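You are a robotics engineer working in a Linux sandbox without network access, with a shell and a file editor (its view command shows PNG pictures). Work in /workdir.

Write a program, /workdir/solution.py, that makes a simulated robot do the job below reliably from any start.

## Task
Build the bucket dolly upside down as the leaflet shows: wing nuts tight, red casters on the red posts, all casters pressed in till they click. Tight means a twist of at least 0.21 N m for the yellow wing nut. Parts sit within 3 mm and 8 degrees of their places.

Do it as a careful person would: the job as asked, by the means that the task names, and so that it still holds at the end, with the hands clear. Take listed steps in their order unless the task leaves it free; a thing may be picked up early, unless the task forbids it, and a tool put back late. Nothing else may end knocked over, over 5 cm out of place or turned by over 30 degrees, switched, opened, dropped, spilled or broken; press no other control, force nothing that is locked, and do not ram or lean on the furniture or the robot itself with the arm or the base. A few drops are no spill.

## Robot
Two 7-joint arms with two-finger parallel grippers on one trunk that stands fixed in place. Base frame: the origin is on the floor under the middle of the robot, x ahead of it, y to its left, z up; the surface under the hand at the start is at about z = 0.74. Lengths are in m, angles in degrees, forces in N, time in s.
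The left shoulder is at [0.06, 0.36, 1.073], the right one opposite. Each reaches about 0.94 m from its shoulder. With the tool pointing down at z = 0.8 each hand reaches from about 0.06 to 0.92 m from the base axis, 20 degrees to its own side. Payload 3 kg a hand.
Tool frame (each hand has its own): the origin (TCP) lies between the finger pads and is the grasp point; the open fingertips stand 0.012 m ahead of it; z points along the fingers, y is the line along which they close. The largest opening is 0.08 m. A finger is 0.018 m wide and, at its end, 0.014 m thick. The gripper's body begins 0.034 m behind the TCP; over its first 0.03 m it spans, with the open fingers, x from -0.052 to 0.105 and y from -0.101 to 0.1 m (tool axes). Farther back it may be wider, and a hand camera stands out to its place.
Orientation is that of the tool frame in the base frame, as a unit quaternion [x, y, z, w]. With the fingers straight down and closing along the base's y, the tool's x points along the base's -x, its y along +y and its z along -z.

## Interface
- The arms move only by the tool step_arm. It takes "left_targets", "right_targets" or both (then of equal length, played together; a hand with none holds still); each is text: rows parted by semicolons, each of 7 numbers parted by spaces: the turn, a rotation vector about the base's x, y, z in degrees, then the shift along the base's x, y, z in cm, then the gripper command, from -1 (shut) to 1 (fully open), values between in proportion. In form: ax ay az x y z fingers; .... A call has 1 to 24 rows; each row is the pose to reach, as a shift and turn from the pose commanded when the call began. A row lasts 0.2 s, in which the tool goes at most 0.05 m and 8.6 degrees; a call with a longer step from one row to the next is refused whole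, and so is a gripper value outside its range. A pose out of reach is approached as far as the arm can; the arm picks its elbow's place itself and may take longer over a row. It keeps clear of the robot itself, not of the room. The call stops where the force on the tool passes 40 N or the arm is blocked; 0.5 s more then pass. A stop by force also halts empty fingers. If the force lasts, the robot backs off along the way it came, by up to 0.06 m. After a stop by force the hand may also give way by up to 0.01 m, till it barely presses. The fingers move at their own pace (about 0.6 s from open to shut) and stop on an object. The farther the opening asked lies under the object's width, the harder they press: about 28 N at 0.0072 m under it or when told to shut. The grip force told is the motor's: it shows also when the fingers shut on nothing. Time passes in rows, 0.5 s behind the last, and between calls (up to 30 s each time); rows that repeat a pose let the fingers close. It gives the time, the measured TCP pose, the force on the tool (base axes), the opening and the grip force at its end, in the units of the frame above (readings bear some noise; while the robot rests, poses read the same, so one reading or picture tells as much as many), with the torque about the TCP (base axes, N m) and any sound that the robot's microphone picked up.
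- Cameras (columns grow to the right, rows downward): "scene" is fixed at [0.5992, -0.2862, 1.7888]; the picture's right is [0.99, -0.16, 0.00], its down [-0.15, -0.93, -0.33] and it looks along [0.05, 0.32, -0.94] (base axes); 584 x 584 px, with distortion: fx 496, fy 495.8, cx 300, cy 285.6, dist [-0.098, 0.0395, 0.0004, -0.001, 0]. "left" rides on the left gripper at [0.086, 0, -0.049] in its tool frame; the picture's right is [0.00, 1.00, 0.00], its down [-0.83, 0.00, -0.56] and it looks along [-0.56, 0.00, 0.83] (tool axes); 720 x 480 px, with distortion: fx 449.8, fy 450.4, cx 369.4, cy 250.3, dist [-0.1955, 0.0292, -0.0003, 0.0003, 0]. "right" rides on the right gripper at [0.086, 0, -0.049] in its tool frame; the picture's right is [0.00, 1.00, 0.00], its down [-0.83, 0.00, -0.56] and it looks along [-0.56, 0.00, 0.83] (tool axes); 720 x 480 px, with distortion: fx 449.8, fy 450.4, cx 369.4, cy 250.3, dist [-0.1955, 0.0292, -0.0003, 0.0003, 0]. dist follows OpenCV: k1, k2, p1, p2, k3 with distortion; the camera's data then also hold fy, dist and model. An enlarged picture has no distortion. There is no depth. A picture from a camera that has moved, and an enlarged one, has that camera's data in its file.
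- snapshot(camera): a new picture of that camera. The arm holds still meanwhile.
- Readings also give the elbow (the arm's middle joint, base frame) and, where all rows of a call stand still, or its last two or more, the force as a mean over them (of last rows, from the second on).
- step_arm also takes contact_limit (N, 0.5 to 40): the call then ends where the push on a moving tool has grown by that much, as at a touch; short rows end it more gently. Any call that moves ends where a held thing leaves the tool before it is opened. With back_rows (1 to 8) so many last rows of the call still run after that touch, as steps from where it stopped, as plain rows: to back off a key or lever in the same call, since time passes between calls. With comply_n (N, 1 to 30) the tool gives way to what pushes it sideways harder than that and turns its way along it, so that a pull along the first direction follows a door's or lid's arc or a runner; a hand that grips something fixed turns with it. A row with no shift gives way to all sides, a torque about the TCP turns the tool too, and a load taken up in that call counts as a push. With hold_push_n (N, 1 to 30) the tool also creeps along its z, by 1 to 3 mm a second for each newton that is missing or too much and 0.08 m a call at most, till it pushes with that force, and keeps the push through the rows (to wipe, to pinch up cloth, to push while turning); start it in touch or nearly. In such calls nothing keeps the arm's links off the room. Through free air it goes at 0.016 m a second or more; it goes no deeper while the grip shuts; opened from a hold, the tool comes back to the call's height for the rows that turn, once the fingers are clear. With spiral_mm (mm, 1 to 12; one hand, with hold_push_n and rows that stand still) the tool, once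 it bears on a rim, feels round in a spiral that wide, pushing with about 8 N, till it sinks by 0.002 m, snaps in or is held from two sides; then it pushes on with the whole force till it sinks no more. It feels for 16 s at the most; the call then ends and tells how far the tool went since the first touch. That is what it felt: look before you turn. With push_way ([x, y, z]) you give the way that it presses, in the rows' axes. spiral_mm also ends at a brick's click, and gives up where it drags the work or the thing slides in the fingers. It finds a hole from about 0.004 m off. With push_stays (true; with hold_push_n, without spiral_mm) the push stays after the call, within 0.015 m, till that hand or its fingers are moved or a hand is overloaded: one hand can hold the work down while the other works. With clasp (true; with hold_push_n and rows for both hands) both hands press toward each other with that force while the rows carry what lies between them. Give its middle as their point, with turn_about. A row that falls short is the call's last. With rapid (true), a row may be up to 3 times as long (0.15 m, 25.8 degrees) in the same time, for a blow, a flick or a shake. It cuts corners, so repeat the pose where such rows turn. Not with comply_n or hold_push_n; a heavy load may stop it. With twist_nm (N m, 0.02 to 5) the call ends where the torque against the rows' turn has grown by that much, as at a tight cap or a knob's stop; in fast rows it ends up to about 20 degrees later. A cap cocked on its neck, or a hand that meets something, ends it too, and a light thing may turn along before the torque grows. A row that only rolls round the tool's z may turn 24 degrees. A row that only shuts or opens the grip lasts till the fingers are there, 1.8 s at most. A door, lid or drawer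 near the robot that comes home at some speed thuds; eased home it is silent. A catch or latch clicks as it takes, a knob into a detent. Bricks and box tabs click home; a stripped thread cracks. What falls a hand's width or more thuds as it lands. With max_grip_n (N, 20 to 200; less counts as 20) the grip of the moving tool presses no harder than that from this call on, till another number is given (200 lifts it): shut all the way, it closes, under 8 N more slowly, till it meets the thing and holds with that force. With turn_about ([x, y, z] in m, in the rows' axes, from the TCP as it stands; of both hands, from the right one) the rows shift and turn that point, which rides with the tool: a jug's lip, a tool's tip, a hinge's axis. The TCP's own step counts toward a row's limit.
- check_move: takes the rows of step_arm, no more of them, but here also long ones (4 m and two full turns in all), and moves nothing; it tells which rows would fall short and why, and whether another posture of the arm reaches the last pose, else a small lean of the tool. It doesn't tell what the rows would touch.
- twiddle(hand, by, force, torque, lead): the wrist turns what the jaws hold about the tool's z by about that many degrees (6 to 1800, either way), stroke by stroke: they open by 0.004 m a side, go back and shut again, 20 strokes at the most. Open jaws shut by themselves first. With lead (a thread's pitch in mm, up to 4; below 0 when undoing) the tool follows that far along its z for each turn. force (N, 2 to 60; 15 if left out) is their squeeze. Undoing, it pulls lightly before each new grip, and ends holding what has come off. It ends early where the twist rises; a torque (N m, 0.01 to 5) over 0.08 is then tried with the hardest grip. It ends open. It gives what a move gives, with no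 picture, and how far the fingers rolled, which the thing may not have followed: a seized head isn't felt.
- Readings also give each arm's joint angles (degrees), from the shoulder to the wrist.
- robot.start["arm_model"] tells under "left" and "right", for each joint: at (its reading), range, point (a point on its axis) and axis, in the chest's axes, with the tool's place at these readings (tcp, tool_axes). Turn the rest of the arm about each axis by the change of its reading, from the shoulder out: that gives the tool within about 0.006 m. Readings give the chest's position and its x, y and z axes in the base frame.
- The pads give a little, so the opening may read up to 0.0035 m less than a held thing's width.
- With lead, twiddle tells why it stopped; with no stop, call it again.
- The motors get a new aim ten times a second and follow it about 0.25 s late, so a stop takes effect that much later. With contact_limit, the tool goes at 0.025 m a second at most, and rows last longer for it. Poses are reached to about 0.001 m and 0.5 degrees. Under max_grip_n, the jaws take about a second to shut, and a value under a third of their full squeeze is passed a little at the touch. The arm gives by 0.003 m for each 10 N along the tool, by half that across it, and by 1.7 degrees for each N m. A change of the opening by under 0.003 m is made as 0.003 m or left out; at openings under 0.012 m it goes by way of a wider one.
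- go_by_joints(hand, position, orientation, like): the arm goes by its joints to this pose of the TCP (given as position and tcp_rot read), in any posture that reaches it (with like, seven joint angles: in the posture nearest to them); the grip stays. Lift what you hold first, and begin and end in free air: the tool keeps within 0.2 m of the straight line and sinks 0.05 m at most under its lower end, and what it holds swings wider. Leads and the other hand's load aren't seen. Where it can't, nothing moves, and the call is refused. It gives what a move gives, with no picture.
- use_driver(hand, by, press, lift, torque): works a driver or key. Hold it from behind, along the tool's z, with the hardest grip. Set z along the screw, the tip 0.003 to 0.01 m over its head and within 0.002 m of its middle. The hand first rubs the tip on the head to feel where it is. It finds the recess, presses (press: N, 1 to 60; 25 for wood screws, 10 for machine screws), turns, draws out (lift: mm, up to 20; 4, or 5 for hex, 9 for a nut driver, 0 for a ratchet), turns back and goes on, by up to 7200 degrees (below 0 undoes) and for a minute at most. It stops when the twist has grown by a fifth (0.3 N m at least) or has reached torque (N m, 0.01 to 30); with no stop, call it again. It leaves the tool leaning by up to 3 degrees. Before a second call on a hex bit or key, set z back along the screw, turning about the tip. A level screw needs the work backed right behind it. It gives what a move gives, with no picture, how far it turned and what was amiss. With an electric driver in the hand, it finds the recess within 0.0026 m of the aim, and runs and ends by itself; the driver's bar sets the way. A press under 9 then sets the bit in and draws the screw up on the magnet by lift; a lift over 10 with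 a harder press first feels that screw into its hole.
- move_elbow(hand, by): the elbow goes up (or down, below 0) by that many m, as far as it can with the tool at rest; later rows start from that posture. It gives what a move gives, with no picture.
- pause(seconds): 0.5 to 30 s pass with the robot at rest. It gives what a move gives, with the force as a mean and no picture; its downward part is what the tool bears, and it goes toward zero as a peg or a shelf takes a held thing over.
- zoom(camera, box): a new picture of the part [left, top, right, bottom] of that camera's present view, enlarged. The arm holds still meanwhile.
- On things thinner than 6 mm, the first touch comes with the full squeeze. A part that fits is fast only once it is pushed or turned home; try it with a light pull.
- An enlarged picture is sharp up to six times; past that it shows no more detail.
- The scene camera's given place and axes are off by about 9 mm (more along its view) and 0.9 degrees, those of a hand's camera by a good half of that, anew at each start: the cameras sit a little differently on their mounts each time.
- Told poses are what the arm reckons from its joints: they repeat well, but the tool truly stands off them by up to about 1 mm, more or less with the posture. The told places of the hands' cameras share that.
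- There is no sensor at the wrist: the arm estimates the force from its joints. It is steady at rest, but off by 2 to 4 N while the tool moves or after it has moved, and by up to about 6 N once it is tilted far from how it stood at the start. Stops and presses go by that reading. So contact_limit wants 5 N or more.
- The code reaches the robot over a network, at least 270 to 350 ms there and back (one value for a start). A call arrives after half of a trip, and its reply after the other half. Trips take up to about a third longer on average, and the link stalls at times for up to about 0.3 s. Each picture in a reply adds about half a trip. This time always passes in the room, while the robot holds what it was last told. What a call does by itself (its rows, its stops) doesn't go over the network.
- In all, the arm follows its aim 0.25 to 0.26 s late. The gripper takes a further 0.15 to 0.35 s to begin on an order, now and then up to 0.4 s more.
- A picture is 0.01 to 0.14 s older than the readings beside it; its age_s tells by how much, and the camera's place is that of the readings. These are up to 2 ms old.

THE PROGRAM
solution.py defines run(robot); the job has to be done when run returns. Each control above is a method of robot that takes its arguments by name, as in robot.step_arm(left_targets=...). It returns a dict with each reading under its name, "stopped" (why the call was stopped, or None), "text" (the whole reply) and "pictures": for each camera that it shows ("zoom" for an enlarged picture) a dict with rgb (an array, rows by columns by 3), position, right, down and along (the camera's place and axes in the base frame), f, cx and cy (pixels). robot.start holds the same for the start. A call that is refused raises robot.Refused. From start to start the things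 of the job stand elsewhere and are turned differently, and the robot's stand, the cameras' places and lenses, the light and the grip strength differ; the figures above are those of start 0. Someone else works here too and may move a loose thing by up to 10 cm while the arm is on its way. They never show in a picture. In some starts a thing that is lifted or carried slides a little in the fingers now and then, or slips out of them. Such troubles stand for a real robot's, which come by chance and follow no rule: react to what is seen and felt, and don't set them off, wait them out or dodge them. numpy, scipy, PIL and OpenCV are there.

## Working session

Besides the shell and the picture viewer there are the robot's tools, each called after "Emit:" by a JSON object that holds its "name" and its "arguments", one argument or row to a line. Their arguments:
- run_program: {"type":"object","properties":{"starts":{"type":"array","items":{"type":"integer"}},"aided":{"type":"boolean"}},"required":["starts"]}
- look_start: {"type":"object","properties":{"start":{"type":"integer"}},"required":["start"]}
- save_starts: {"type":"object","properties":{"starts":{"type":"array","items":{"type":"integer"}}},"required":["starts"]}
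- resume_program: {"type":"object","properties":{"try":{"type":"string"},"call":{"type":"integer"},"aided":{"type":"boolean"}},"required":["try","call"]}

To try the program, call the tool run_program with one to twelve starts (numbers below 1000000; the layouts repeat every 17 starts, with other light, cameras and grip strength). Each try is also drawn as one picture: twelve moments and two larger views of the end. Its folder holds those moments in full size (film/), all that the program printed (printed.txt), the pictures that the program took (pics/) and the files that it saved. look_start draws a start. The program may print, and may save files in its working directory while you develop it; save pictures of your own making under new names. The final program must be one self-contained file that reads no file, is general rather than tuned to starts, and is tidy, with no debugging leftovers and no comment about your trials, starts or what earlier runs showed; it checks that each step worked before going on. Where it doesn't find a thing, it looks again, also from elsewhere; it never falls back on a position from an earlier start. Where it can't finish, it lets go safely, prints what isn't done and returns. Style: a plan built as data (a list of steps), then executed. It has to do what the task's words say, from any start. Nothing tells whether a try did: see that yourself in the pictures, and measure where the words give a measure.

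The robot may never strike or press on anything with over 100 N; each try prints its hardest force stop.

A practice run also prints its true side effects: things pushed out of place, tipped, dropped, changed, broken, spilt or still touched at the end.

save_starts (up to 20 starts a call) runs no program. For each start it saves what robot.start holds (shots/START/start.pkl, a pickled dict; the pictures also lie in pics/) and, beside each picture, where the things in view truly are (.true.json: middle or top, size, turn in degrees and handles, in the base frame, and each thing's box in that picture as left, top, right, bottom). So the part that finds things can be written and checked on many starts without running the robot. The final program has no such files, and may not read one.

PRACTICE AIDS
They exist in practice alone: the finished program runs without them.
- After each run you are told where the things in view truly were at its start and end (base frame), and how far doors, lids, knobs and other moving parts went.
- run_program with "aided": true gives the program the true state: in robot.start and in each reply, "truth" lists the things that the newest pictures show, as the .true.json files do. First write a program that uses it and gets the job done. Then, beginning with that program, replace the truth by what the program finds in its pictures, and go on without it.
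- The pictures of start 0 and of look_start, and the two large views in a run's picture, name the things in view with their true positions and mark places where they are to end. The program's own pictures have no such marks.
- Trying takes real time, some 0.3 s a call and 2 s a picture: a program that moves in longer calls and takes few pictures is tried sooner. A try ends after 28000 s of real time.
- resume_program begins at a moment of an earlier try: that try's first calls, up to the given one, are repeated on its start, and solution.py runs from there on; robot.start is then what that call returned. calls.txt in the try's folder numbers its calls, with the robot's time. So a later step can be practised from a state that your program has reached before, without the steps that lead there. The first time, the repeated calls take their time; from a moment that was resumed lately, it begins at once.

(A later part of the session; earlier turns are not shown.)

```bash
cd /workdir; cat src/g_arm.py src/h_world.py
```

```text
# ---------------------------------------------------------------- the arms

class Trouble(Exception):
    """Something went wrong that another attempt may mend."""


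CAMERA_IN_TOOL = pose(np.array([Y, unit([-0.8273, 0, -0.5619]), unit([-0.5619, 0, 0.8273])]).T, (0.086, 0, -0.0488))
UPPER_ARM, FOREARM, FOREARM_KINK, WRIST_OFFSET, WRIST_TO_TOOL = 0.3266, 0.3928, np.radians(12.1), 0.088, 0.207
TWIST_MIDDLE, TWIST_RANGE = -45.0, 158.0
WIDEST = 0.08
ROW_SHIFT, ROW_TURN, ROW_ROLL, MOST_ROWS = 0.045, 8.0, 22.6, 21

FINGER = Shape([prism([(0, -34), (27, -34), (27, -24), (14, 12), (0, 12)], -9.5, 9.5, "grey", pose(np.array([Y, Z, X]).T))], 10)

Posture = namedtuple("Posture", "wrist forearm hinge slack bend twist")


def pointing(yaw, lean=(0.0, 0.0)):
    """The tool turned by yaw about the vertical, then leant by so many degrees toward x and y."""
    return turn((lean[1], -lean[0], 0), 1) @ turn(Z, yaw) @ DOWN


def yaw_and_lean(tool):
    z = tool[:3, 2]
    return heading(aligning(z, -Z) @ -tool[:3, 0]), unit(z[:2]) * angle_between(z, -Z)


def straight(start, goal, stride=ROW_SHIFT):
    """Poses a row apart that lead from start to goal."""
    count = int(np.ceil(max(length(goal[:3, 3] - start[:3, 3]) / stride, turn_between(start, goal) / ROW_TURN, 1)))
    return [blend(start, goal, (k + 1) / count) for k in range(count)]


def near(a, b, distance, degrees):
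    return length(a[:3, 3] - b[:3, 3]) < distance and turn_between(a, b) < degrees


class Camera:
    def __init__(self, name, shake):
        self.name, self.shake = name, shake
        self.mount = np.eye(4)
        self.balance = np.ones(3)

    def take(self, robot, box=None):
        if box is None:
            return View(robot.snapshot(camera=self.name)["pictures"][self.name], self)
        return View(robot.zoom(camera=self.name, box=[int(v) for v in box])["pictures"]["zoom"], self)


class Arm:
    def __init__(self, robot, name):
        self.robot, self.name = robot, name
        self.side = 1 if name == "left" else -1
        self.shoulder = np.array([0.06, 0.36 * self.side, 1.073])
        self.parking = pose(pointing(50 * self.side), (0.3, 0.65 * self.side, 1.08))
        self.camera = Camera(name, ARM_ERROR)
        self.snaps = 0
        self.note(robot.start)
        self.opening = WIDEST
        self.parked_joints = None

    def note(self, reply):
        self.pose = pose(Rotation.from_quat(reply[self.name + "_tcp_rot"]).as_matrix(), reply[self.name + "_position"])
        self.width = reply[self.name + "_width"]
        self.squeeze = reply[self.name + "_gripper_force"]
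        self.force = np.array(reply[self.name + "_ft_force"])
        self.joints = np.array(reply[self.name + "_joint angles"])
        self.snaps += any(sound in str(reply.get("heard", "")) for sound in ("snap", "click"))

    def posture(self, tools):
        """With the elbow up: the wrist's place and axes, the reach to spare, and the wrist's bend and twist."""
        x, z = tools[..., :3, 0], tools[..., :3, 2]
        flange = tools[..., :3, 3] - WRIST_TO_TOOL * z
        forearm = unit(flange - self.shoulder)
        for _ in range(5):
            ahead = unit(forearm - np.sum(forearm * z, axis=-1, keepdims=True) * z)
            wrist = flange - WRIST_OFFSET * ahead
            span = np.linalg.norm(wrist - self.shoulder, axis=-1, keepdims=True)
            along = (wrist - self.shoulder) / span
            cosine = (FOREARM ** 2 + span ** 2 - UPPER_ARM ** 2) / (2 * FOREARM * span)
            dip = np.arccos(np.clip(cosine, -1, 1)) + FOREARM_KINK
            forearm = np.cos(dip) * along - np.sin(dip) * unit(Z - along[..., 2:] * along)
        bend = np.degrees(np.arcsin(np.clip(np.sum(forearm * ahead, axis=-1), -1, 1)))
        outward = np.sum(ahead * unit((flange - self.shoulder) * (1, 1, 0)), axis=-1)
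        twist = self.side * np.degrees(np.arctan2(np.sum(np.cross(ahead, x) * z, axis=-1), -np.sum(ahead * x, axis=-1)))
        return Posture(wrist, forearm, np.cross(ahead, z), UPPER_ARM + FOREARM - span[..., 0],
                       np.where(outward > -0.2, bend, -bend), wrapped(twist - TWIST_MIDDLE))

    def reaches(self, tools, spare=0.0):
        posture = self.posture(tools)
        return ((posture.slack > (3 + spare) * MM) & (posture.bend > 10 + 2 * spare)
                & (np.abs(posture.twist) < TWIST_RANGE - 2 * spare))

    def inward(self, point):
        return unit((self.shoulder - point) * (1, 1, 0))

    def raised(self, tool, height):
        """The tool at that height or above, drawn in as far as the reach demands."""
        if height <= tool[2, 3]:
            return tool
        tool = shift(z=height - tool[2, 3]) @ tool
        return shift(*max(0.0, 1.2 * (4 * MM - self.posture(tool).slack)) * self.inward(tool[:3, 3])) @ tool

    def fingers(self):
        """The fingers as shapes that hide things from the camera."""
        return [(FINGER, self.pose @ spin(Z, angle) @ shift(y=self.width / 2)) for angle in (0, 180)]

    @staticmethod
    def rows_text(steps):
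        return "; ".join(" ".join(f"{v:.4f}" for v in (*rotation, *(100 * np.asarray(move)), 2 * opening / WIDEST - 1))
                         for rotation, move, opening in steps)

    def steps_to(self, poses):
        return [(Rotation.from_matrix(p[:3, :3] @ self.pose[:3, :3].T).as_rotvec(degrees=True),
                 p[:3, 3] - self.pose[:3, 3], self.opening) for p in poses]

    def play(self, steps, **options):
        """Runs rows of (turn, shift, opening); tells whether a limit that was asked for ended them."""
        rotation, move, opening = steps[-1]
        aim = pose(turn(rotation, 1) @ self.pose[:3, :3], self.pose[:3, 3] + move)
        reply = self.robot.step_arm(**{self.name + "_targets": self.rows_text(steps)}, **options)
        self.note(reply)
        self.opening = opening
        stopped = reply["stopped"] or ""
        if "out of reach" in reply["text"]:
            raise Trouble(f"the {self.name} arm fell short")
        if stopped and "asked" not in stopped:
            raise Trouble(stopped)
        if not stopped and "hold_push_n" not in options and near(self.pose, aim, 2.5 * MM, 2):
            self.pose = aim
        return bool(stopped)

    def follow(self, poses):
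        """Goes along the poses through free air, and makes sure that it got there."""
        for part in np.array_split(np.array(poses), int(np.ceil(len(poses) / MOST_ROWS))):
            self.play(self.steps_to(part))
            if not near(self.pose, part[-1], 0.012, 5):
                raise Trouble(f"the {self.name} hand was held up")

    def go(self, goal, stride=ROW_SHIFT):
        self.follow(straight(self.pose, goal, stride))

    def go_by_joints(self, goal, like=None):
        options = {} if like is None else {"like": [float(angle) for angle in like]}
        self.note(self.robot.go_by_joints(hand=self.name, position=goal[:3, 3].tolist(),
                                          orientation=Rotation.from_matrix(goal[:3, :3]).as_quat().tolist(), **options))

    def feel(self, goal, limit=8.0):
        """Goes to the goal until it meets something; tells how far short it stayed."""
        for _ in range(5):
            before = length(goal[:3, 3] - self.pose[:3, 3])
            if not self.play(self.steps_to(straight(self.pose, goal, max(0.005, before / MOST_ROWS))), contact_limit=limit):
                return 0.0
            left = length(goal[:3, 3] - self.pose[:3, 3])
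            if left < 1.2 * MM or before - left < 1.5 * MM:
                break
        return left

    def grip(self, opening):
        self.play([(np.zeros(3), np.zeros(3), float(np.clip(opening, 0, WIDEST)))])

    @staticmethod
    def roll_steps(start, end, opening, rise=(0.0, 0.0), rate=ROW_ROLL):
        """Rows that turn the upright tool from one angle and height to another."""
        shares = np.linspace(0, 1, int(np.ceil(abs(end - start) / rate + 1e-6)) + 1)[1:]
        return [((start + k * (end - start)) * Z, (rise[0] + k * (rise[1] - rise[0])) * Z, opening) for k in shares]

    def look(self):
        view = self.camera.take(self.robot)
        self.pose = view.told @ inverse(CAMERA_IN_TOOL)
        return view

    def facing(self, point, distance, yaw, lean=(0.0, 0.0)):
        """The tool pose at which the hand's camera looks at the point from that far."""
        rotation = pointing(yaw, lean)
        return pose(rotation, point - rotation @ (distance * CAMERA_IN_TOOL[:3, 2] + CAMERA_IN_TOOL[:3, 3]))

    def swings(self, start, goal):
        """Ways from start to goal for which the arm's joints suffice: direct or drawn in, either way round."""
        (yaw, lean), (last_yaw, last_lean) = yaw_and_lean(start), yaw_and_lean(goal)
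        short = wrapped(last_yaw - yaw)
        for swing, drawn_in in itertools.product((short, short - np.copysign(360, short)), (0, 0.03, 0.06, 0.15)):
            way = goal[:3, 3] - start[:3, 3]
            count = int(np.ceil(max((length(way) + 2 * drawn_in) / ROW_SHIFT,
                                    np.hypot(swing, length(last_lean - lean)) / ROW_TURN, 1)))
            poses = []
            for share in np.linspace(0, 1, count + 1):
                at, bulge = start[:3, 3] + share * way, np.sin(np.pi * share)
                at = at + drawn_in * bulge * self.inward(at)
                leaning = (lean + share * (last_lean - lean)) * (1 - bulge * min(drawn_in / 0.1, 1))
                poses.append(pose(pointing(yaw + share * swing, leaning), at))
            if count == 1 or self.reaches(np.array(poses[1:-1]), -2).all():
                yield np.array(poses)


# ---------------------------------------------------------------- what is on the table

WORK_MIDDLE = np.array([0.75, 0.0, TABLE])
ON_TABLE = [(np.eye(3), 360)]
SEEN, SURE = 0.42, 0.62
COARSE = (6, 5, 4, 3, 2.5, 2, 1.5, 1.2, 1)
FINE = (2, 1.5, 1.2, 1, 0.8)

Scan = namedtuple("Scan", "view centre span hand")


class Thing:
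    def __init__(self, kind, at):
        self.kind, self.shape, self.at = kind, SHAPES[kind], at
        self.misses = 0

    @property
    def core(self):
        return apply(self.at, self.shape.core)

    def floor_under(self, point):
        """The height of this thing's core solid if the point lies over it, else of the table."""
        solid = self.shape.solids[0]
        local = np.r_[apply(inverse(self.at), point)[:2], self.shape.core[2]]
        return TABLE + solid.rings[..., 2].max() * np.all(solid.normals @ local < solid.offsets)

    def stamp(self, heights):
        """Raises a map of heights to this thing's top."""
        for solid in self.shape.solids:
            corners = apply(self.at, solid.rings.reshape(-1, 3))
            (x0, y0), (x1, y1) = ROOM.cells(corners.min(axis=0)), ROOM.cells(corners.max(axis=0))
            cells = np.dstack(np.mgrid[x0:x1 + 1, y0:y1 + 1]) * ROOM.step + ROOM.low
            normals = solid.normals @ self.at[:3, :3].T
            rise = np.where(np.abs(normals[:, 2]) < 1e-6, 1e-6, normals[:, 2])
            z = (solid.offsets + normals @ self.at[:3, 3] - cells @ normals[:, :2].T) / rise
            top, bottom = z[..., rise > 0].min(axis=2), z[..., rise < 0].max(axis=2)
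            patch = heights[x0:x1 + 1, y0:y1 + 1]
            np.maximum(patch, np.where(top > bottom, top, 0), out=patch)

    def outline(self, view):
        """The cells of the table that the thing covers in the picture."""
        mask = np.zeros(ROOM.size, np.uint8)
        for solid in self.shape.solids:
            x, y = ROOM.cells(on_plane(apply(self.at, solid.rings.reshape(-1, 3)), view.eye, TABLE))
            cv2.fillConvexPoly(mask, cv2.convexHull(np.int32(np.c_[y, x])), 1)
        return mask


class Seated(Thing):
    """A part that goes where the base goes."""

    def __init__(self, kind, at, base):
        self.base = base
        super().__init__(kind, at)

    @property
    def at(self):
        return self.base.at @ self.on_base

    @at.setter
    def at(self, at):
        self.on_base = inverse(self.base.at) @ at


def distance_inside(mask):
    return cv2.distanceTransform(np.uint8(mask), cv2.DIST_L2, 5) * ROOM.step


def slid_to(at, point, eye, height):
    """The pose moved along the line of sight till that point of it has the height."""
    return shift(*(on_plane(point, eye, height) - point)) @ at


def doubt_of(at):
    return spread((1, 1, 15), (6, 6, 0.7)) if tilt(at) < 6 else spread(12, (8, 8, 5))


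def find_base(view, centre, span, like=np.eye(4)):
    """The base's pose in a picture, told apart from its turned likenesses by the red posts, else by a former pose."""
    shape, anywhere = SHAPES["base"], np.ones(ROOM.size, np.uint8)
    view.blockers = []
    found = [fit(shape, at, [view], (10, 8, 6, 4, 3, 3), UPRIGHT)
             for at in candidates(view, shape, ON_TABLE, TABLE, centre, span, anywhere, anywhere, 3)]
    at = max(found, key=lambda p: likeness(shape, p, view), default=None)
    if at is None or likeness(shape, at, view) < 0.3:
        return None
    rim = np.array([15 * MM * toward(angle) + height * Z for angle in ANY_TURN for height in (0.045, 0.055, POST_TOP)])

    def evidence(turned):
        pixels = view.pixels(np.vstack([apply(turned @ post, rim) for post, colour in zip(POSTS, POST_COLOURS) if colour == "red"]))
        red = nearest(view.colours, pixels)[:, COLOURS.index("red")]
        return np.mean((red - 0.15) * view.inside(pixels)) - turn_between(turned, like) / 3600

    return max((at @ spin(Z, 72 * k) for k in range(5)), key=evidence)


def share_in_sight(thing, view):
    """How much of the thing lies in the picture with no blocker before it."""
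    points = apply(thing.at, sight_of(thing.shape, thing.at, view).face)
    ahead = (points - view.eye) @ view.place[:3, 2] > 0.03
    return float(np.mean(ahead & view.inside(view.pixels(points)) & view.shows(points)))


def overlap(a, b):
    return any(np.mean(one.shape.depth(apply(inverse(one.at) @ other.at, evenly(other.shape.points, 80))) > -MM) > 0.2
               or length(one.core - other.core) < 0.012 for one, other in ((a, b), (b, a)))


class World:
    def __init__(self):
        self.base = None
        self.trays, self.loose, self.phantoms = [], [], []
        self.built = {}
        self.table = self.bulky = self.ground = None

    def parts(self):
        return self.loose + list(self.built.values())

    def things(self):
        return [self.base] + self.trays + self.parts()

    def missing(self, kind):
        return KINDS[kind].count - sum(part.kind == kind for part in self.parts())

    def open_seats(self, kind):
        return [seat for seat in SEATS if seat.kind == kind and seat not in self.built
                and (seat not in BENEATH or BENEATH[seat] in self.built)]

    def forget(self, part):
        if part in self.loose:
            self.loose.remove(part)
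        for seat in [seat for seat, seated in self.built.items() if seated is part]:
            del self.built[seat]

    def floor_at(self, point):
        return max(thing.floor_under(point) for thing in [self.base] + self.trays)

    def heights(self, without=()):
        """The height of everything but the given things, cell by cell."""
        heights = self.ground.copy()
        for thing in self.things():
            if thing not in without:
                thing.stamp(heights)
        return heights

    def holders(self):
        """The cups and fitted sockets that take a caster's stem, with the thing that each is on."""
        cups = [(seat, tray) for tray in self.trays if tray.kind == "caster tray" for seat in CUP_SEATS]
        return cups + [(seat, self.base) for seat in self.open_seats("red caster") + self.open_seats("grey caster")]

    def block_view(self, view, point, radius, hand=()):
        """Tells the view what may hide a thing of that radius at the point; the thing itself doesn't."""
        view.blockers = list(hand)
        for thing in self.things():
            away = thing.core - point
            aside = length(np.cross(away, unit(view.eye - point)))
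            if length(away) > 3 * MM and aside < radius + 1.3 * thing.shape.radius:
                view.blockers.append((thing.shape, thing.at))

    def map_table(self, view):
        """Finds the table top by the colour round the base; tells which of its cells show something else."""
        points = ROOM.points(TABLE)
        pixels = view.pixels(points)
        r, g, b = np.log(sample(view.smooth, pixels) + 10).transpose(2, 0, 1)
        tint = np.dstack([r - g, b - g])
        away = np.linalg.norm(points - self.base.at[:3, 3], axis=2)
        ring = tint[(away > 0.13) & (away < 0.2) & (nearest(view.colours, pixels).max(axis=2) < 0.5)]
        bare = (np.abs(tint - np.median(ring, axis=0)) < (0.1, 0.12)).all(axis=2) & view.inside(pixels)
        bare = cv2.morphologyEx(np.uint8(bare), cv2.MORPH_OPEN, ROOM.disc(6 * MM))
        labels = ndimage.label(bare | (cv2.dilate(self.base.outline(view), ROOM.disc(0.02)) & (away < 0.125)))[0]
        sizes = np.bincount(labels.ravel()) * ROOM.step ** 2
        near = np.unique(labels[(away < 0.3) & (labels > 0)])
        top = np.isin(labels, near[sizes[near] > 0.01])
        self.table = np.zeros(ROOM.size, np.uint8)
        cv2.fillConvexPoly(self.table, cv2.convexHull(cv2.findNonZero(np.uint8(top))), 1)
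        return self.table & ~bare & 1

    def map_ground(self, view, covered):
        """Gives a height to the bulky things that aren't of the kit, and to all that lies beyond the table."""
        for thing in self.things():
            covered = covered & ~cv2.dilate(thing.outline(view), ROOM.disc(8 * MM)) & 1
        bulky = cv2.dilate(cv2.morphologyEx(covered, cv2.MORPH_OPEN, ROOM.disc(0.035)), ROOM.disc(0.03)) & covered
        paper = nearest(view.colours, view.pixels(ROOM.points(TABLE)))[..., COLOURS.index("white")]
        labels, count = ndimage.label(bulky)
        tops = np.r_[0, np.where(ndimage.mean(paper, labels, range(1, count + 1)) > 0.25, 0.35, 0.07)]
        near_side = np.maximum.accumulate(self.table[::-1], axis=0)[::-1]
        beyond = np.clip(1.6 * (distance_inside(1 - near_side) - 0.05), 0, 0.2)
        self.bulky = bulky
        self.ground = np.float32(TABLE + beyond + np.minimum(0.01 + 3 * distance_inside(bulky), tops[labels]))

    def settle_tray(self, tray, view, reaches):
        """Fits the tray whichever way round suits the picture; tells how well."""
        starts = [tray.at @ shift(*5 * MM * way) for way in (0 * X, X, -X, Y, -Y)] + [tray.at @ spin(Z, 180)]
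        options = [fit(tray.shape, at, [view], reaches, spread((0.02, 0.02, 3), (8, 8, 0.3))) for at in starts]
        qualities = [match_quality(tray.shape, at, [view], 1.0) - 0.015 * (k > 0) for k, at in enumerate(options)]
        if max(qualities) > 0.3:
            tray.at = options[int(np.argmax(qualities))]
        return max(qualities)

    def find_trays(self, view):
        self.trays = []
        inner = distance_inside(self.table) > 0.03
        for kind in ("socket tray", "caster tray"):
            view.blockers = []
            trays = [Thing(kind, at) for at in candidates(view, SHAPES[kind], [(np.eye(3), 180)], TABLE, WORK_MIDDLE, 0.6,
                                                          inner, self.table, 2)]
            qualities = [self.settle_tray(tray, view, (6, 4, 3, 3)) for tray in trays]
            if max(qualities, default=0) > 0.3:
                self.trays.append(trays[int(np.argmax(qualities))])

    def map_room(self, view):
        """Maps the table, the trays and what else stands there; tells which cells of the table are covered."""
        covered = self.map_table(view)
        self.find_trays(view)
        self.map_ground(view, covered)
        return covered

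    def settle(self, kind, at, view, hand=()):
        """A part's rough pose, set on what bears it and fitted to the picture; and how well it fits."""
        shape = SHAPES[kind]
        core = apply(at, shape.core)
        if tilt(at) < 6 and kind.endswith("caster"):
            stands = [anchor.at @ seat.at @ shift(z=seat.rests_at) for seat, anchor in self.holders()]
            options = [(slid_to(at, at[:3, 3], view.eye, stand[2, 3]), stand) for stand in stands]
            at = next((p for p, stand in options if length(p[:3, 3] - stand[:3, 3]) < 0.012), at)
        else:
            above = core[2] - apply(at, shape.corners)[:, 2].min()
            at = slid_to(at, core, view.eye, self.floor_at(core) + above)
        self.block_view(view, apply(at, shape.core), shape.radius, hand)
        view.blockers = [(s, p) for s, p in view.blockers if s is not shape or length(apply(p, s.core) - core) > 0.012]
        at = fit(shape, at, [view], COARSE, doubt_of(at))
        return likeness(shape, at, view), at

    def sightings(self, kind, scan, wanted, rests):
        """What may be parts of a kind that aren't known yet, each with how well it fits the picture."""
        shape = SHAPES[kind]
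        free = cv2.erode(self.table, ROOM.disc(4 * MM)) & ~cv2.erode(self.bulky, ROOM.disc(0.03)) & 1
        for part in self.parts():
            free &= ~cv2.erode(part.outline(scan.view), ROOM.disc(2 * MM))
        rough = candidates(scan.view, shape, rests, scan.centre[2], scan.centre, scan.span, free, self.table,
                           3 + wanted * (2 if len(rests) == 1 else 5))
        return [(quality, Thing(kind, at)) for quality, at in (self.settle(kind, at, scan.view, scan.hand) for at in rough)]

    def distinct(self, sightings, least):
        """The best sightings that overlap neither each other nor a known part; those once disproved count for less."""
        def credit(sighting):
            return sighting[0] - 0.2 * sum(length(sighting[1].core - ghost.core) < 0.01 and ghost.kind == sighting[1].kind
                                           for ghost in self.phantoms)
        chosen = []
        for sighting in sorted(sightings, key=credit, reverse=True):
            if credit(sighting) > least and not any(overlap(sighting[1], other) for other in self.parts() + chosen):
                chosen.append(sighting[1])
        return chosen

    def seek(self, kind, scans, wanted, found=(), enough=SURE):
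        """Adds up to so many parts of a kind from the scans, trying their usual ways to lie before the rare ones."""
        found = list(found)
        for (rests, doubt), scan in itertools.product(((KINDS[kind].rests, 0), (KINDS[kind].tumbled, 0.08)), scans):
            if len(self.distinct(found, enough)) < wanted:
                found += [(quality - doubt, part) for quality, part in self.sightings(kind, scan, wanted, rests)]
        added = self.distinct(found, SEEN)[:wanted]
        self.loose += added
        return added

    def refit(self, thing, view, hand=()):
        """Fits a known thing anew to a close picture; tells how well it shows there."""
        self.block_view(view, thing.core, thing.shape.radius, hand)
        if thing in self.trays:
            return self.settle_tray(thing, view, (4, 3, 2, 1.5))
        doubt = spread((0.02, 0.02, 2), (5, 5, 1)) if thing is self.base else doubt_of(thing.at)
        attempts = [(FINE, doubt, 0), (COARSE, doubt, 0)] + [(COARSE, spread(12, 8), 0.06)] * (thing is not self.base)
        options = [(fit(thing.shape, thing.at, [view], reaches, doubt), handicap) for reaches, doubt, handicap in attempts]
        quality, at = max(((likeness(thing.shape, at, view) - handicap, at) for at, handicap in options), key=lambda pair: pair[0])
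        if quality > SEEN:
            thing.at = at
        return quality

    def in_sight(self, thing, view, hand=()):
        self.block_view(view, thing.core, thing.shape.radius, hand)
        return share_in_sight(thing, view)

    def review(self, view, hand):
        """Fits anew all that a close picture shows well; tells how well each fits."""
        view.blockers = list(hand)
        shown = [thing for thing in [self.base] + self.trays + self.loose
                 if share_in_sight(thing, view) > (0.7 if thing in self.loose else 0.1 if thing is self.base else 0.3)]
        return {thing: self.refit(thing, view, hand) for thing in shown}

    def sits(self, seat, at):
        """Whether a part at this pose is in the seat, pressed or screwed home or not yet."""
        local = inverse(self.base.at @ seat.at) @ at
        askew = min(abs(wrapped(heading(local[:3, 0]) - angle)) for angle in seat.turns) if seat in BRACE_SEATS else 0
        return (length(local[:2, 3]) < 2.5 * MM and -2 * MM < local[2, 3] < seat.rests_at + 2.2 * MM
                and tilt(local) < (15 if seat in NUT_SEATS else 6) and askew < 5)
```

```bash
cd /workdir; cat src/i_plan.py
```

```text
# ---------------------------------------------------------------- choosing grasps, places and ways

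def box_points(xs, ys, zs):
    return np.array(list(itertools.product(xs, ys, zs)), float) * MM


def carried(tools, points):
    """Points given in the tool's frame, for each of many tool poses."""
    return points @ tools[:, :3, :3].transpose(0, 2, 1) + tools[:, None, :3, 3]


def ramp(value, fine, bad):
    return np.clip((value - fine) / (bad - fine), 0, 1)


STAND_OFF, HOVER, FINGER_SLACK = 70 * MM, 18 * MM, 4.5 * MM
BODY = np.vstack([box_points((-22, 0, 22), range(-102, 103, 12), [-34]), box_points((-52, -40), (-18, -6, 6, 18), (-44, -56)),
                  box_points((72, 85, 98, 112), (-17, -6, 6, 17), [-40])])
UPPER_BODY = np.vstack([box_points((-28, 28), range(-96, 97, 24), (-66, -100)), box_points([-48], (-12, 12), (-70, -90)),
                        box_points((52, 80, 105), (-12, 12), [-75]), box_points((-38, 0, 38), (-38, 0, 38), (-125, -160)),
                        box_points((-20, 20), (75, 100), [-130])])
BALL = 56 * MM * np.vstack([sphere_points(44)[19:], -Z])
ONE_FINGER = np.vstack([box_points((-9, -3, 3, 9), (0.5, 6, 12, 18.5), [12])]
                       + [box_points((-9, 0, 9), (0.5, 10, thick), [z]) for z, thick in ((0, 20), (-12, 25), (-24, 31))])
FINGERS = np.vstack([ONE_FINGER, ONE_FINGER * (1, -1, 1)])
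RELAY_COST, MAKESHIFT_COST, DEAD_END, GOOD_ENOUGH = 3.0, 11.0, 40.0, 8.0

Pick = namedtuple("Pick", "cost arm thing tool opening width within", defaults=[None] * 6)
Place = namedtuple("Place", "cost target tool")


@dataclass
class Target:
    """Where a part may go: its pose on the thing that bears the seat, or in the room."""
    seat: Seat
    anchor: Thing
    within: np.ndarray

    @property
    def at(self):
        return self.within if self.anchor is None else self.anchor.at @ self.within


@dataclass
class Load:
    """A part in a hand, with its pose in the tool's frame."""
    arm: Arm
    kind: str
    within: np.ndarray
    width: float
    fumbles: int = 0


class Relief:
    """The height of everything, widened by three margins."""

    def __init__(self, heights):
        self.tight, self.wide, self.broad = (cv2.dilate(heights, ROOM.disc(radius * MM)) for radius in (2, 6, 14))

    @staticmethod
    def above(heights, points):
        return (points[..., 2] - heights[ROOM.cells(points)]).min(axis=-1)

    def finger_room(self, tools, widths):
        """The room under the fingers, a little wider open than the widths, with the least and with a good margin."""
        points = carried(tools, FINGERS + np.sign(FINGERS) * Y * np.reshape(widths, (-1, 1, 1)) / 2)
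        return self.above(self.tight, points), self.above(self.wide, points)

    def body_room(self, arm, tools):
        """The room under the gripper's body, its camera and the links of the wrist."""
        posture = arm.posture(tools)
        links = np.stack([tools[:, :3, 3] - WRIST_TO_TOOL * tools[:, :3, 2], posture.wrist, posture.wrist + 0.076 * posture.hinge,
                          posture.wrist + 0.06 * posture.hinge - 0.13 * posture.forearm], axis=1)
        balls = (links[:, :, None] + BALL).reshape(len(tools), 4 * len(BALL), 3)
        return np.min([self.above(self.wide, carried(tools, BODY)), self.above(self.broad, carried(tools, UPPER_BODY)),
                       self.above(self.broad, balls) - 3 * MM], axis=0)


class Planner:
    def __init__(self, world, arms):
        self.world, self.arms = world, arms
        self.failures, self.latest, self.outlooks = [], None, {}

    def strain(self, arm, relief, tools, widths):
        """What it costs to work at these tool poses: infinite where the arm doesn't reach or the hand doesn't fit."""
        shape = tools.shape[:-2]
        tools, widths = tools.reshape(-1, 4, 4), np.broadcast_to(widths, shape).ravel()
        cost = np.full(len(tools), np.inf)
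        lean = np.degrees(np.arccos(np.clip(-tools[:, 2, 2], -1, 1)))
        usable = np.flatnonzero((lean < 62) & (np.linalg.norm(tools[:, :2, 3] - arm.shoulder[:2], axis=1) < 0.95))
        for index in np.array_split(usable, 1 + len(usable) // 8000):
            index = index[arm.reaches(tools[index])]
            index = index[arm.reaches(tools[index] @ shift(z=-STAND_OFF)) & arm.reaches(shift(z=0.045) @ tools[index])]
            tight, wide = relief.finger_room(tools[index], widths[index])
            index, tight, wide = (values[tight > MM] for values in (index, tight, wide))
            body = np.minimum(relief.body_room(arm, tools[index]), relief.body_room(arm, tools[index] @ shift(z=-STAND_OFF)))
            posture = arm.posture(tools[index])
            cost[index] = (np.where(body > 2 * MM, ramp(body, 15 * MM, 2 * MM), np.inf) + (lean[index] / 30) ** 2
                           + 1.5 * ramp(wide, 0, -8 * MM) + 0.7 * ramp(tight, 3.5 * MM, MM)
                           + ramp(posture.slack, 15 * MM, 3 * MM) + ramp(posture.bend, 22, 10)
                           + ramp(np.abs(posture.twist), 125, TWIST_RANGE) + np.abs(posture.twist) / 400)
        for failed_arm, failed in self.failures:
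            alike = np.sum(tools[:, :3, :3] * failed[:3, :3], axis=(1, 2)) > 2.85
            cost += 2.5 * (failed_arm is arm) * alike * (np.linalg.norm(tools[:, :3, 3] - failed[:3, 3], axis=1) < 0.025)
        return cost.reshape(shape)

    @staticmethod
    def way_cost(arm, tools):
        """A small cost for getting to these poses, so that a choice once made is kept."""
        far = np.linalg.norm(tools[..., :3, 3] - arm.pose[:3, 3], axis=-1)
        turned = np.sum(tools[..., :3, :3] * arm.pose[:3, :3], axis=(-2, -1))
        return 0.6 * ramp(far, 0.1, 0.6) + 0.6 * ramp(turned, 2.99, 2.93) + 0.6 * ramp(far, 0.075, 0.1)

    def free_spots(self, relief):
        """Flat places well inside the table: some that both hands reach, and some of the roomiest."""
        world = self.world
        low = cv2.erode(relief.tight, ROOM.disc(0.012))
        flat = (relief.broad - low < 1.5 * MM) & (distance_inside(world.table) > 0.05) & (world.bulky == 0)
        points = ROOM.points(TABLE)[::10, ::10].reshape(-1, 3)
        points = points[flat[ROOM.cells(points)]]
        points[:, 2] = [world.floor_at(point) for point in points]
        reach = np.array([np.linalg.norm(points[:, :2] - arm.shoulder[:2], axis=1) for arm in self.arms])
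        room = np.minimum(distance_inside(relief.tight < TABLE + 0.02)[ROOM.cells(points)], 0.11)
        away = np.linalg.norm(points - world.base.core, axis=1)
        usable = ((reach.min(axis=0) < 0.79) & (away < 0.5) & (np.abs(relief.tight[ROOM.cells(points)] - points[:, 2]) < 3 * MM)
                  & ((away > 0.2) | all(seat in world.built for seat in NUT_SEATS)))
        spots = []
        for merit, total in ((room / 2 - reach.max(axis=0), 7), (room - away / 8, 14)):
            for k in np.argsort(-merit):
                if usable[k] and len(spots) < total and all(length(points[k] - spot) > 0.05 for spot in spots):
                    spots.append(points[k])
        return spots

    def relays(self, kind, relief, rests, floor=OPEN_FLOOR):
        """Where a part may be set down on its way, to be taken anew."""
        shape, targets = SHAPES[kind], []
        outline = evenly(shape.points, 120)
        for spot, rest in itertools.product(self.free_spots(relief), rests):
            for yaw in ANY_TURN[:1] if kind == "socket" and rest[2, 2] > 0.99 else ANY_TURN:
                at = pose(turn(Z, yaw) @ rest)
                at[:3, 3] = spot - apply(at, shape.middle) * (1, 1, 0) - apply(at, shape.corners)[:, 2].min() * Z
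                if relief.wide[ROOM.cells(apply(at, outline))].max() < spot[2] + 2.5 * MM:
                    targets.append(Target(floor, None, at))
        if kind.endswith("caster"):
            targets += [Target(seat, anchor, seat.at @ spin(Z, angle))
                        for seat, anchor in self.world.holders() for angle in seat.turns
                        if seat.kind != kind and self.vacant(anchor.at @ seat.at)]
        return targets

    @staticmethod
    def rests_for(kind, upturned):
        return KINDS[kind].set_down if upturned or kind.endswith("caster") else KINDS[kind].set_down[:1]

    def remoteness(self, point):
        return min(length((point - arm.shoulder)[:2]) for arm in self.arms)

    def vacant(self, at):
        """Whether no loose part is in or over the mouth of a seat."""
        around = at[:3, 3] + np.array([radius * MM * toward(angle) for radius in (0, 10, 20) for angle in ANY_TURN[::2]])
        return not any(thing.shape.hides(apply(inverse(thing.at), around - 2 * MM * Z), apply(inverse(thing.at), around + Z)).any()
                       for thing in self.world.loose)

    def seat_value(self, seat):
        """Far casters come first, while the hand has room."""
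        return 6 * (seat in CASTER_SEATS) * (0.9 - self.remoteness(apply(self.world.base.at, seat.at[:3, 3])))

    def outlook(self, kind, rests):
        """The targets for a kind of part, the cost that remains at each, and the least cost in all for each arm and grasp."""
        key = kind, np.array(rests).tobytes()
        if key not in self.outlooks:
            relays = self.relays(kind, Relief(self.world.heights()), rests) if rests else []
            relief = Relief(self.world.heights([part for part in self.world.loose if part.kind == kind]))
            self.outlooks[key] = self.weigh_targets(kind, relief, relays)
        return self.outlooks[key]

    def weigh_targets(self, kind, relief, relays):
        base = self.world.base
        finals = [Target(seat, base, seat.at @ spin(Z, angle)) for seat in SEATS for angle in seat.turns
                  if seat.kind == kind and seat not in self.world.built]
        targets = finals + relays
        values = np.array([self.seat_value(final.seat) for final in finals] + [DEAD_END] * len(relays))
        if not targets:
            return targets, values, {arm: np.inf for arm in self.arms}
        tools, widths, own = self.tools_for(kind, [shift(z=t.seat.let_go_at) @ t.at for t in targets], KINDS[kind].grasps)
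        costs = {arm: self.strain(arm, relief, tools, widths).min(axis=1) for arm in self.arms}
        extra = np.array([RELAY_COST + (t.anchor is base) for t in relays])
        for _ in range(4):
            onward = {arm: (costs[arm] + values[:, None]).min(axis=0) for arm in self.arms}
            again = np.min([(costs[arm] + own + onward[arm]).min(axis=1) for arm in self.arms], axis=0)
            values[len(finals):] = np.minimum(again[len(finals):] + extra, DEAD_END)
        return targets, values, onward

    @staticmethod
    def tools_for(kind, poses, grasps):
        """Tool poses by pose, symmetry and grasp; and each grasp's width and own cost."""
        turns = np.array([spin(Z, angle) for angle in KINDS[kind].symmetries])
        at, widths, own = (np.array(column) for column in zip(*grasps))
        return np.array(poses)[:, None, None] @ turns[:, None] @ at, widths, own

    def buried(self, thing):
        """Whether another loose part lies over this one."""
        points = apply(thing.at, evenly(thing.shape.points, 100))
        return any(other.shape.hides(apply(inverse(other.at), points), apply(inverse(other.at), points + Z), -MM).sum() > 3
                   for other in self.world.loose if other is not thing)

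    def cheapest(self, arm, thing, relief, tools, widths, costs):
        """The best of many tool poses on a thing: its cost, and its index into the flattened poses."""
        cost = (self.strain(arm, relief, tools, widths) + self.way_cost(arm, tools) + costs + 3 * thing.misses).ravel()
        return cost.min(), cost.argmin()

    def firm_pick(self, arm, thing, relief, onward):
        tools, widths, own = self.tools_for(thing.kind, [thing.at], KINDS[thing.kind].grasps)
        cost, k = self.cheapest(arm, thing, relief, tools, widths, own + onward + 4 * self.buried(thing))
        tool, width = tools.reshape(-1, 4, 4)[k], widths[k % len(widths)]
        return Pick(cost, arm, thing, tool, width + 2 * FINGER_SLACK, width, inverse(tool) @ thing.at)

    @staticmethod
    @functools.cache
    def set_down_costs(kind):
        """For each makeshift grasp, how hard it is to lay the part on a bare table with it."""
        _, shut, _, widths, _ = makeshift_grasps(kind)
        costs = [np.full(len(shut), 5.0)]
        for rest in KINDS[kind].set_down:
            up = rest[2] @ shut[:, :3]
            fingers = (up[:, :3] @ FINGERS.T).min(axis=1) - np.abs(up[:, 1]) * widths / 2
            room = np.minimum(fingers, (up[:, :3] @ BODY[::2].T).min(axis=1) - 3 * MM) + up[:, 3] - (SHAPES[kind].corners @ rest[2]).min()
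            costs.append(np.where(room > 0, (np.degrees(np.arccos(np.clip(-up[:, 2], -1, 1))) / 30) ** 2, np.inf))
        return np.min(costs, axis=0)

    def makeshift_pick(self, arm, thing, relief, onward):
        tools, shut, extents, widths, own = makeshift_grasps(thing.kind)
        extents, own = np.maximum(extents - 3 * MM, 4 * MM), own + self.set_down_costs(thing.kind)
        cost, k = self.cheapest(arm, thing, relief, thing.at @ tools, extents, own + onward + 4 * self.buried(thing))
        return Pick(cost + MAKESHIFT_COST, arm, thing, thing.at @ tools[k], extents[k] + 2 * FINGER_SLACK, widths[k], inverse(shut[k]))

    def choose_pick(self, things):
        """The part, arm and grasp with which a seat is filled most easily."""
        around, kinds = {thing: Relief(self.world.heights([thing])) for thing in things}, {thing.kind for thing in things}
        for with_relays in (False, True):
            upturned = any(tilt(thing.at) > 100 for thing in things)
            onward = {kind: self.outlook(kind, self.rests_for(kind, upturned) if with_relays else [])[2] for kind in kinds}
            picks = [self.firm_pick(arm, thing, around[thing], onward[thing.kind][arm]) for thing in things for arm in self.arms]
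            if min(pick.cost for pick in picks) < GOOD_ENOUGH:
                break
        if min(pick.cost for pick in picks) > MAKESHIFT_COST + 3:
            picks += [self.makeshift_pick(arm, thing, around[thing], min(np.min(cost) for cost in onward[thing.kind].values()))
                      for thing in things for arm in self.arms]
        return self.feasible(picks, f"no grasp brings the {things[0].kind} to its seat")

    def can_pick(self, things):
        try:
            return bool(things and self.choose_pick(things))
        except Trouble:
            return False

    def best_place(self, load, relief, targets, values):
        if not targets:
            return Place(np.inf, None, None)
        tools = self.tools_for(load.kind, [t.at for t in targets], [Grasp(inverse(load.within), load.width, 0)])[0][:, :, 0]
        lifted = np.array([shift(z=t.seat.let_go_at) for t in targets])[:, None] @ tools
        cost = self.strain(load.arm, relief, lifted, load.width) + np.reshape(values, (-1, 1)) + self.way_cost(load.arm, tools)
        k = np.unravel_index(cost.argmin(), cost.shape)
        return Place(cost[k], targets[k[0]], tools[k])

    def choose_place(self, load, finish):
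        """Where the held part goes next (to its seat only with finish), and the tool's pose for the part to end there."""
        world, relief = self.world, Relief(self.world.heights())
        seats = [seat for seat in world.open_seats(load.kind) if finish and self.vacant(world.base.at @ seat.at)]
        rests = self.rests_for(load.kind, angle_between(load.within[:3, 2], -Z) > 60)
        for relay_rests, limit in (([], GOOD_ENOUGH), (rests, np.inf)):
            targets, values, _ = self.outlook(load.kind, relay_rests)
            barred = [t.seat.kind == load.kind and t.seat not in seats for t in targets]
            place = self.best_place(load, relief, targets, np.where(barred, np.inf, values))
            if place.cost < limit:
                return place
        targets = self.relays(load.kind, relief, [(load.arm.pose @ load.within)[:3, :3]], LAST_RESORT)
        targets = [target for target in targets if target.anchor is None]
        places = [self.best_place(load, relief, targets, [10 * self.remoteness(t.at[:3, 3]) for t in targets])]
        return self.feasible(places, f"no place takes the {load.kind} as it is held")

    def lowest(self, load, place):
        """How far above its end the part is when it comes to rest or the fingers run out of room."""
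        seat = place.target.seat
        heights = np.arange(seat.rests_at + 0.5 * MM, seat.let_go_at, MM)
        tools = np.array([shift(z=height) @ place.tool for height in heights])
        return min(heights[Relief(self.world.heights()).finger_room(tools, load.width)[0] > MM], default=seat.let_go_at)

    def choose_handle(self, move):
        """The arm and the grasp on a post with which to draw the base along."""
        base = self.world.base
        relief = Relief(self.world.heights([base, *(self.world.built.get(seat) for seat in SOCKET_SEATS)]))
        tools, width = base.at @ np.array([grasp.at for grasp in POST_GRASPS]), POST_GRASPS[0].width
        lever = np.linalg.norm(np.cross(tools[:, :3, 3] - base.core, unit(move))[:, 2:], axis=1)
        pushing = (tools[:, :3, 3] - base.core) @ move < 0
        picks = []
        for arm in self.arms:
            costs = 20 * lever + 3 * pushing + np.where(arm.reaches(shift(*move) @ tools, 2), 0, np.inf)
            cost, k = self.cheapest(arm, base, relief, tools, width, costs)
            picks.append(Pick(cost, arm, base, tools[k], width + 3 * FINGER_SLACK, width))
        return self.feasible(picks, "no post is within reach")

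    def choose_touch(self, caster):
        """The arm and the pose at which its shut fingertips bear on top of a caster's wheel."""
        relief, top, picks = Relief(self.world.heights([caster])), apply(caster.at, WHEEL) + 0.025 * Z, []
        rotations = [turn(Z, yaw) @ turn(Y, lean) @ DOWN for yaw in ANY_TURN for lean in either_way(0, 8, 16, 24, 32, 40)]
        tools = np.array([pose(r, top - r @ (-9 * MM * np.sign(round(r[2, 0], 3)), 0, 12 * MM)) for r in rotations])
        for arm in self.arms:
            cost, k = self.cheapest(arm, caster, relief, tools, 0.0, 0.0)
            picks.append(Pick(cost, arm, caster, tools[k], 0.0))
        return self.feasible(picks, "the caster is out of reach")

    @staticmethod
    def feasible(choices, complaint):
        best = min(choices, key=lambda choice: choice.cost)
        if best.cost >= DEAD_END:
            raise Trouble(complaint)
        return best

    def turning_room(self, nut, point, opening):
        """The arm that can turn farthest with its upright tool at the point over a nut, and its lowest and highest yaw."""
        relief, ranges = Relief(self.world.heights([nut])), []
        for arm in self.arms:
            yaws = heading(point - arm.shoulder) + TWIST_MIDDLE * arm.side + np.arange(-150, 151, 10)
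            tools = np.array([pose(pointing(yaw), point) for yaw in yaws])
            labels, count = ndimage.label(np.isfinite(self.strain(arm, relief, tools, opening - 2 * FINGER_SLACK)))
            for run in (yaws[labels == k + 1] for k in range(count)):
                ranges.append((np.ptp(run) + 100 * arm.posture(tools[0]).slack - 30 * self.way_cost(arm, tools).min(), arm, run))
        if not ranges or np.ptp(max(ranges, key=lambda entry: entry[0])[2]) < 190:
            raise Trouble("no hand has room to turn the nut")
        _, arm, run = max(ranges, key=lambda entry: entry[0])
        return arm, run[0], run[-1]

    def route(self, arm, goal, width, load):
        """Rows that lead over everything to the goal, as low as may be; None if the joints allow no way."""
        relief = Relief(self.world.heights())
        for height in min(arm.pose[2, 3], goal[2, 3]) + np.arange(0, 0.31, 0.025):
            start, end = arm.raised(arm.pose, height), arm.raised(goal, height)
            for way in arm.swings(start, end):
                tools = np.array([blend(a, b, share) for a, b in zip(way, way[1:]) for share in (0, 1 / 3, 2 / 3)] + [end])
                rooms = [relief.finger_room(tools, width)[1], relief.body_room(arm, tools)]
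                if load is not None:
                    rooms.append(relief.above(relief.wide, carried(tools @ load.within, evenly(SHAPES[load.kind].points, 80))))
                if np.min(rooms) > 13 * MM:
                    up = [] if start is arm.pose else straight(arm.pose, start) + [start]
                    return up + list(way[1:]) + ([] if end is goal else [end] + straight(end, goal))
        return None

    def base_shift(self):
        """How to move the base so that its studs and posts are within easy reach, clear of all else."""
        world, base = self.world, self.world.base
        others = cv2.dilate(world.heights([base, *world.built.values()]), ROOM.disc(6 * MM))
        outline = apply(base.at, base.shape.points)
        on_table = distance_inside(world.table)

        def shortfall(move):
            def far(seats):
                points = np.array([apply(base.at, seat.at[:3, 3]) + move for seat in seats])
                return np.min([np.linalg.norm(points[:, :2] - arm.shoulder[:2], axis=1) for arm in self.arms], axis=0)
            return 10 * np.sum((far(NUT_SEATS) - 0.775).clip(0)) + np.sum((far(CASTER_SEATS) - 0.785).clip(0)) + 0.15 * length(move)

        def clear(move):
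            way = outline + np.linspace(0, 1, 16)[1:, None, None] * move
            grazed = (others[ROOM.cells(way)] > way[..., 2] + 2 * MM).sum(axis=1)
            at_first = (others[ROOM.cells(outline)] > outline[:, 2] + 2 * MM).sum()
            return grazed.max() <= at_first and on_table[ROOM.cells(base.core + move)] > 0.125

        moves = sorted(box_points(range(0, -201, -5), range(-60, 61, 10), [0]), key=shortfall)
        best = next((move for move in moves if not move.any() or clear(move)))
        return best if shortfall(best) < shortfall(np.zeros(3)) - 0.012 else None
```

Emit:
{"name": "run_program", "arguments": {
  "starts": [1,8],
  "aided": true
}}

```text
start 1: the program ran to its end; ended at 145 s after 58 calls; force stops 0; side effects: none; picture: runs/017_start1/film.png
truly, at the start (base frame, m): dolly base middle [0.686, -0.046, 0.773], turned -91.0 degrees; three-armed brace middle [0.824, 0.211, 0.755], turned -92.0 degrees; white caster socket middle [0.757, 0.339, 0.756], turned 113.0 degrees; white caster socket middle [0.6, 0.268, 0.76], turned -158.0 degrees; white caster socket middle [0.613, 0.168, 0.76], turned -92.0 degrees; white caster socket middle [0.562, 0.336, 0.756], turned -92.0 degrees; white caster socket middle [0.622, 0.338, 0.756], turned 16.0 degrees; yellow wing nut middle [0.726, 0.287, 0.753], turned 0.0 degrees; yellow wing nut middle [0.735, 0.242, 0.753], turned -167.0 degrees; yellow wing nut middle [0.718, 0.164, 0.753], turned -2.0 degrees; grey caster middle [0.603, -0.295, 0.791], turned -93.0 degrees; red caster middle [0.708, -0.38, 0.756], turned -144.0 degrees; grey caster middle [0.731, -0.302, 0.791], turned -93.0 degrees; grey caster middle [0.795, -0.306, 0.791], turned -93.0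 degrees; red caster middle [0.859, -0.31, 0.791], turned -93.0 degrees; grey socket tray middle [0.744, 0.214, 0.748], turned -92.0 degrees
truly, at the end (base frame, m): dolly base middle [0.686, -0.046, 0.773], turned -91.0 degrees; three-armed brace middle [0.824, 0.211, 0.755], turned -92.0 degrees; white caster socket middle [0.757, 0.339, 0.756], turned 113.0 degrees; white caster socket middle [0.6, 0.268, 0.76], turned -158.0 degrees; white caster socket middle [0.613, 0.168, 0.76], turned -92.0 degrees; white caster socket middle [0.562, 0.336, 0.756], turned -92.0 degrees; white caster socket middle [0.622, 0.338, 0.756], turned 16.0 degrees; yellow wing nut middle [0.726, 0.287, 0.753], turned 0.0 degrees; yellow wing nut middle [0.735, 0.242, 0.753], turned -167.0 degrees; yellow wing nut middle [0.718, 0.164, 0.753], turned -2.0 degrees; grey caster middle [0.603, -0.295, 0.791], turned -93.0 degrees; red caster middle [0.708, -0.38, 0.756], turned -144.0 degrees; grey caster middle [0.731, -0.302, 0.791], turned -93.0 degrees; grey caster middle [0.795, -0.306, 0.791], turned -93.0 degrees; red caster middle [0.859, -0.31, 0.791], turned -93.0 degrees; dolly leaflet middle [1.03, -0.023, 0.873], turned -88.0 degrees
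calibrate the hands' cameras: the right camera's views of the base don't agree
calibrate the hands' cameras: the right camera's views of the base don't agree
calibrate the hands' cameras: the right camera's views of the base don't agree
calibrate the hands' cameras: the right camera's views of the base don't agree

start 8: the program ran to its end; ended at 500 s after 215 calls; force stops 0; side effects: none; picture: runs/017_start8/film.png
truly, at the start (base frame, m): dolly base middle [0.806, 0.065, 0.773], turned -88.0 degrees; three-armed brace middle [0.86, 0.346, 0.755], turned -1.0 degrees; white caster socket middle [0.65, 0.37, 0.76], turned -90.0 degrees; white caster socket middle [0.65, 0.32, 0.76], turned -90.0 degrees; white caster socket middle [0.65, 0.27, 0.76], turned -90.0 degrees; white caster socket middle [0.686, 0.425, 0.756], turned -113.0 degrees; white caster socket middle [0.762, 0.319, 0.76], turned 20.0 degrees; yellow wing nut middle [0.754, 0.392, 0.753], turned -167.0 degrees; yellow wing nut middle [0.741, 0.433, 0.749], turned -57.0 degrees; yellow wing nut middle [0.755, 0.27, 0.753], turned 0.0 degrees; grey caster middle [0.652, -0.198, 0.791], turned -90.0 degrees; red caster middle [0.731, -0.212, 0.766], turned 111.0 degrees; grey caster middle [0.802, -0.267, 0.756], turned 57.0 degrees; grey caster middle [0.844, -0.198, 0.791], turned -90.0 degrees; red caster middle [0.851, -0.125, 0.759], turned -90.0 degrees; teal caster tray middle [0.78, -0.195, 0.757], turned -90.0 degrees
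truly, at the end (base frame, m): dolly base middle [0.714, 0.104, 0.773], turned -89.0 degrees; three-armed brace middle [0.693, 0.116, 0.787], turned 31.0 degrees; white caster socket middle [0.65, 0.37, 0.76], turned -90.0 degrees; white caster socket middle [0.65, 0.32, 0.76], turned -90.0 degrees; white caster socket middle [0.65, 0.27, 0.76], turned -90.0 degrees; white caster socket middle [0.686, 0.425, 0.756], turned -113.0 degrees; white caster socket middle [0.762, 0.319, 0.76], turned 20.0 degrees; yellow wing nut middle [0.759, 0.105, 0.791], turned 174.0 degrees; yellow wing nut middle [0.671, 0.154, 0.797], turned -59.0 degrees; yellow wing nut middle [0.672, 0.054, 0.797], turned -29.0 degrees; grey caster middle [0.652, -0.198, 0.791], turned -90.0 degrees; red caster middle [0.73, -0.213, 0.76], turned 113.0 degrees; grey caster middle [0.802, -0.267, 0.756], turned 57.0 degrees; grey caster middle [0.844, -0.198, 0.791], turned -90.0 degrees; red caster middle [0.851, -0.125, 0.759], turned -90.0 degrees; teal towel middle [0.748, -0.47, 0.759], its own corners [[0.764, -0.462, 0.741], [0.81, -0.549, 0.741], [0.765, -0.502, 0.791], [0.65, -0.373, 0.741]], 29% lying open
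tighten the wing nuts: the left hand was held up
tighten the wing nuts: the left hand was held up
set the wing nuts on the studs: no nut is in sight
set the wing nuts on the studs: no nut is in sight
```

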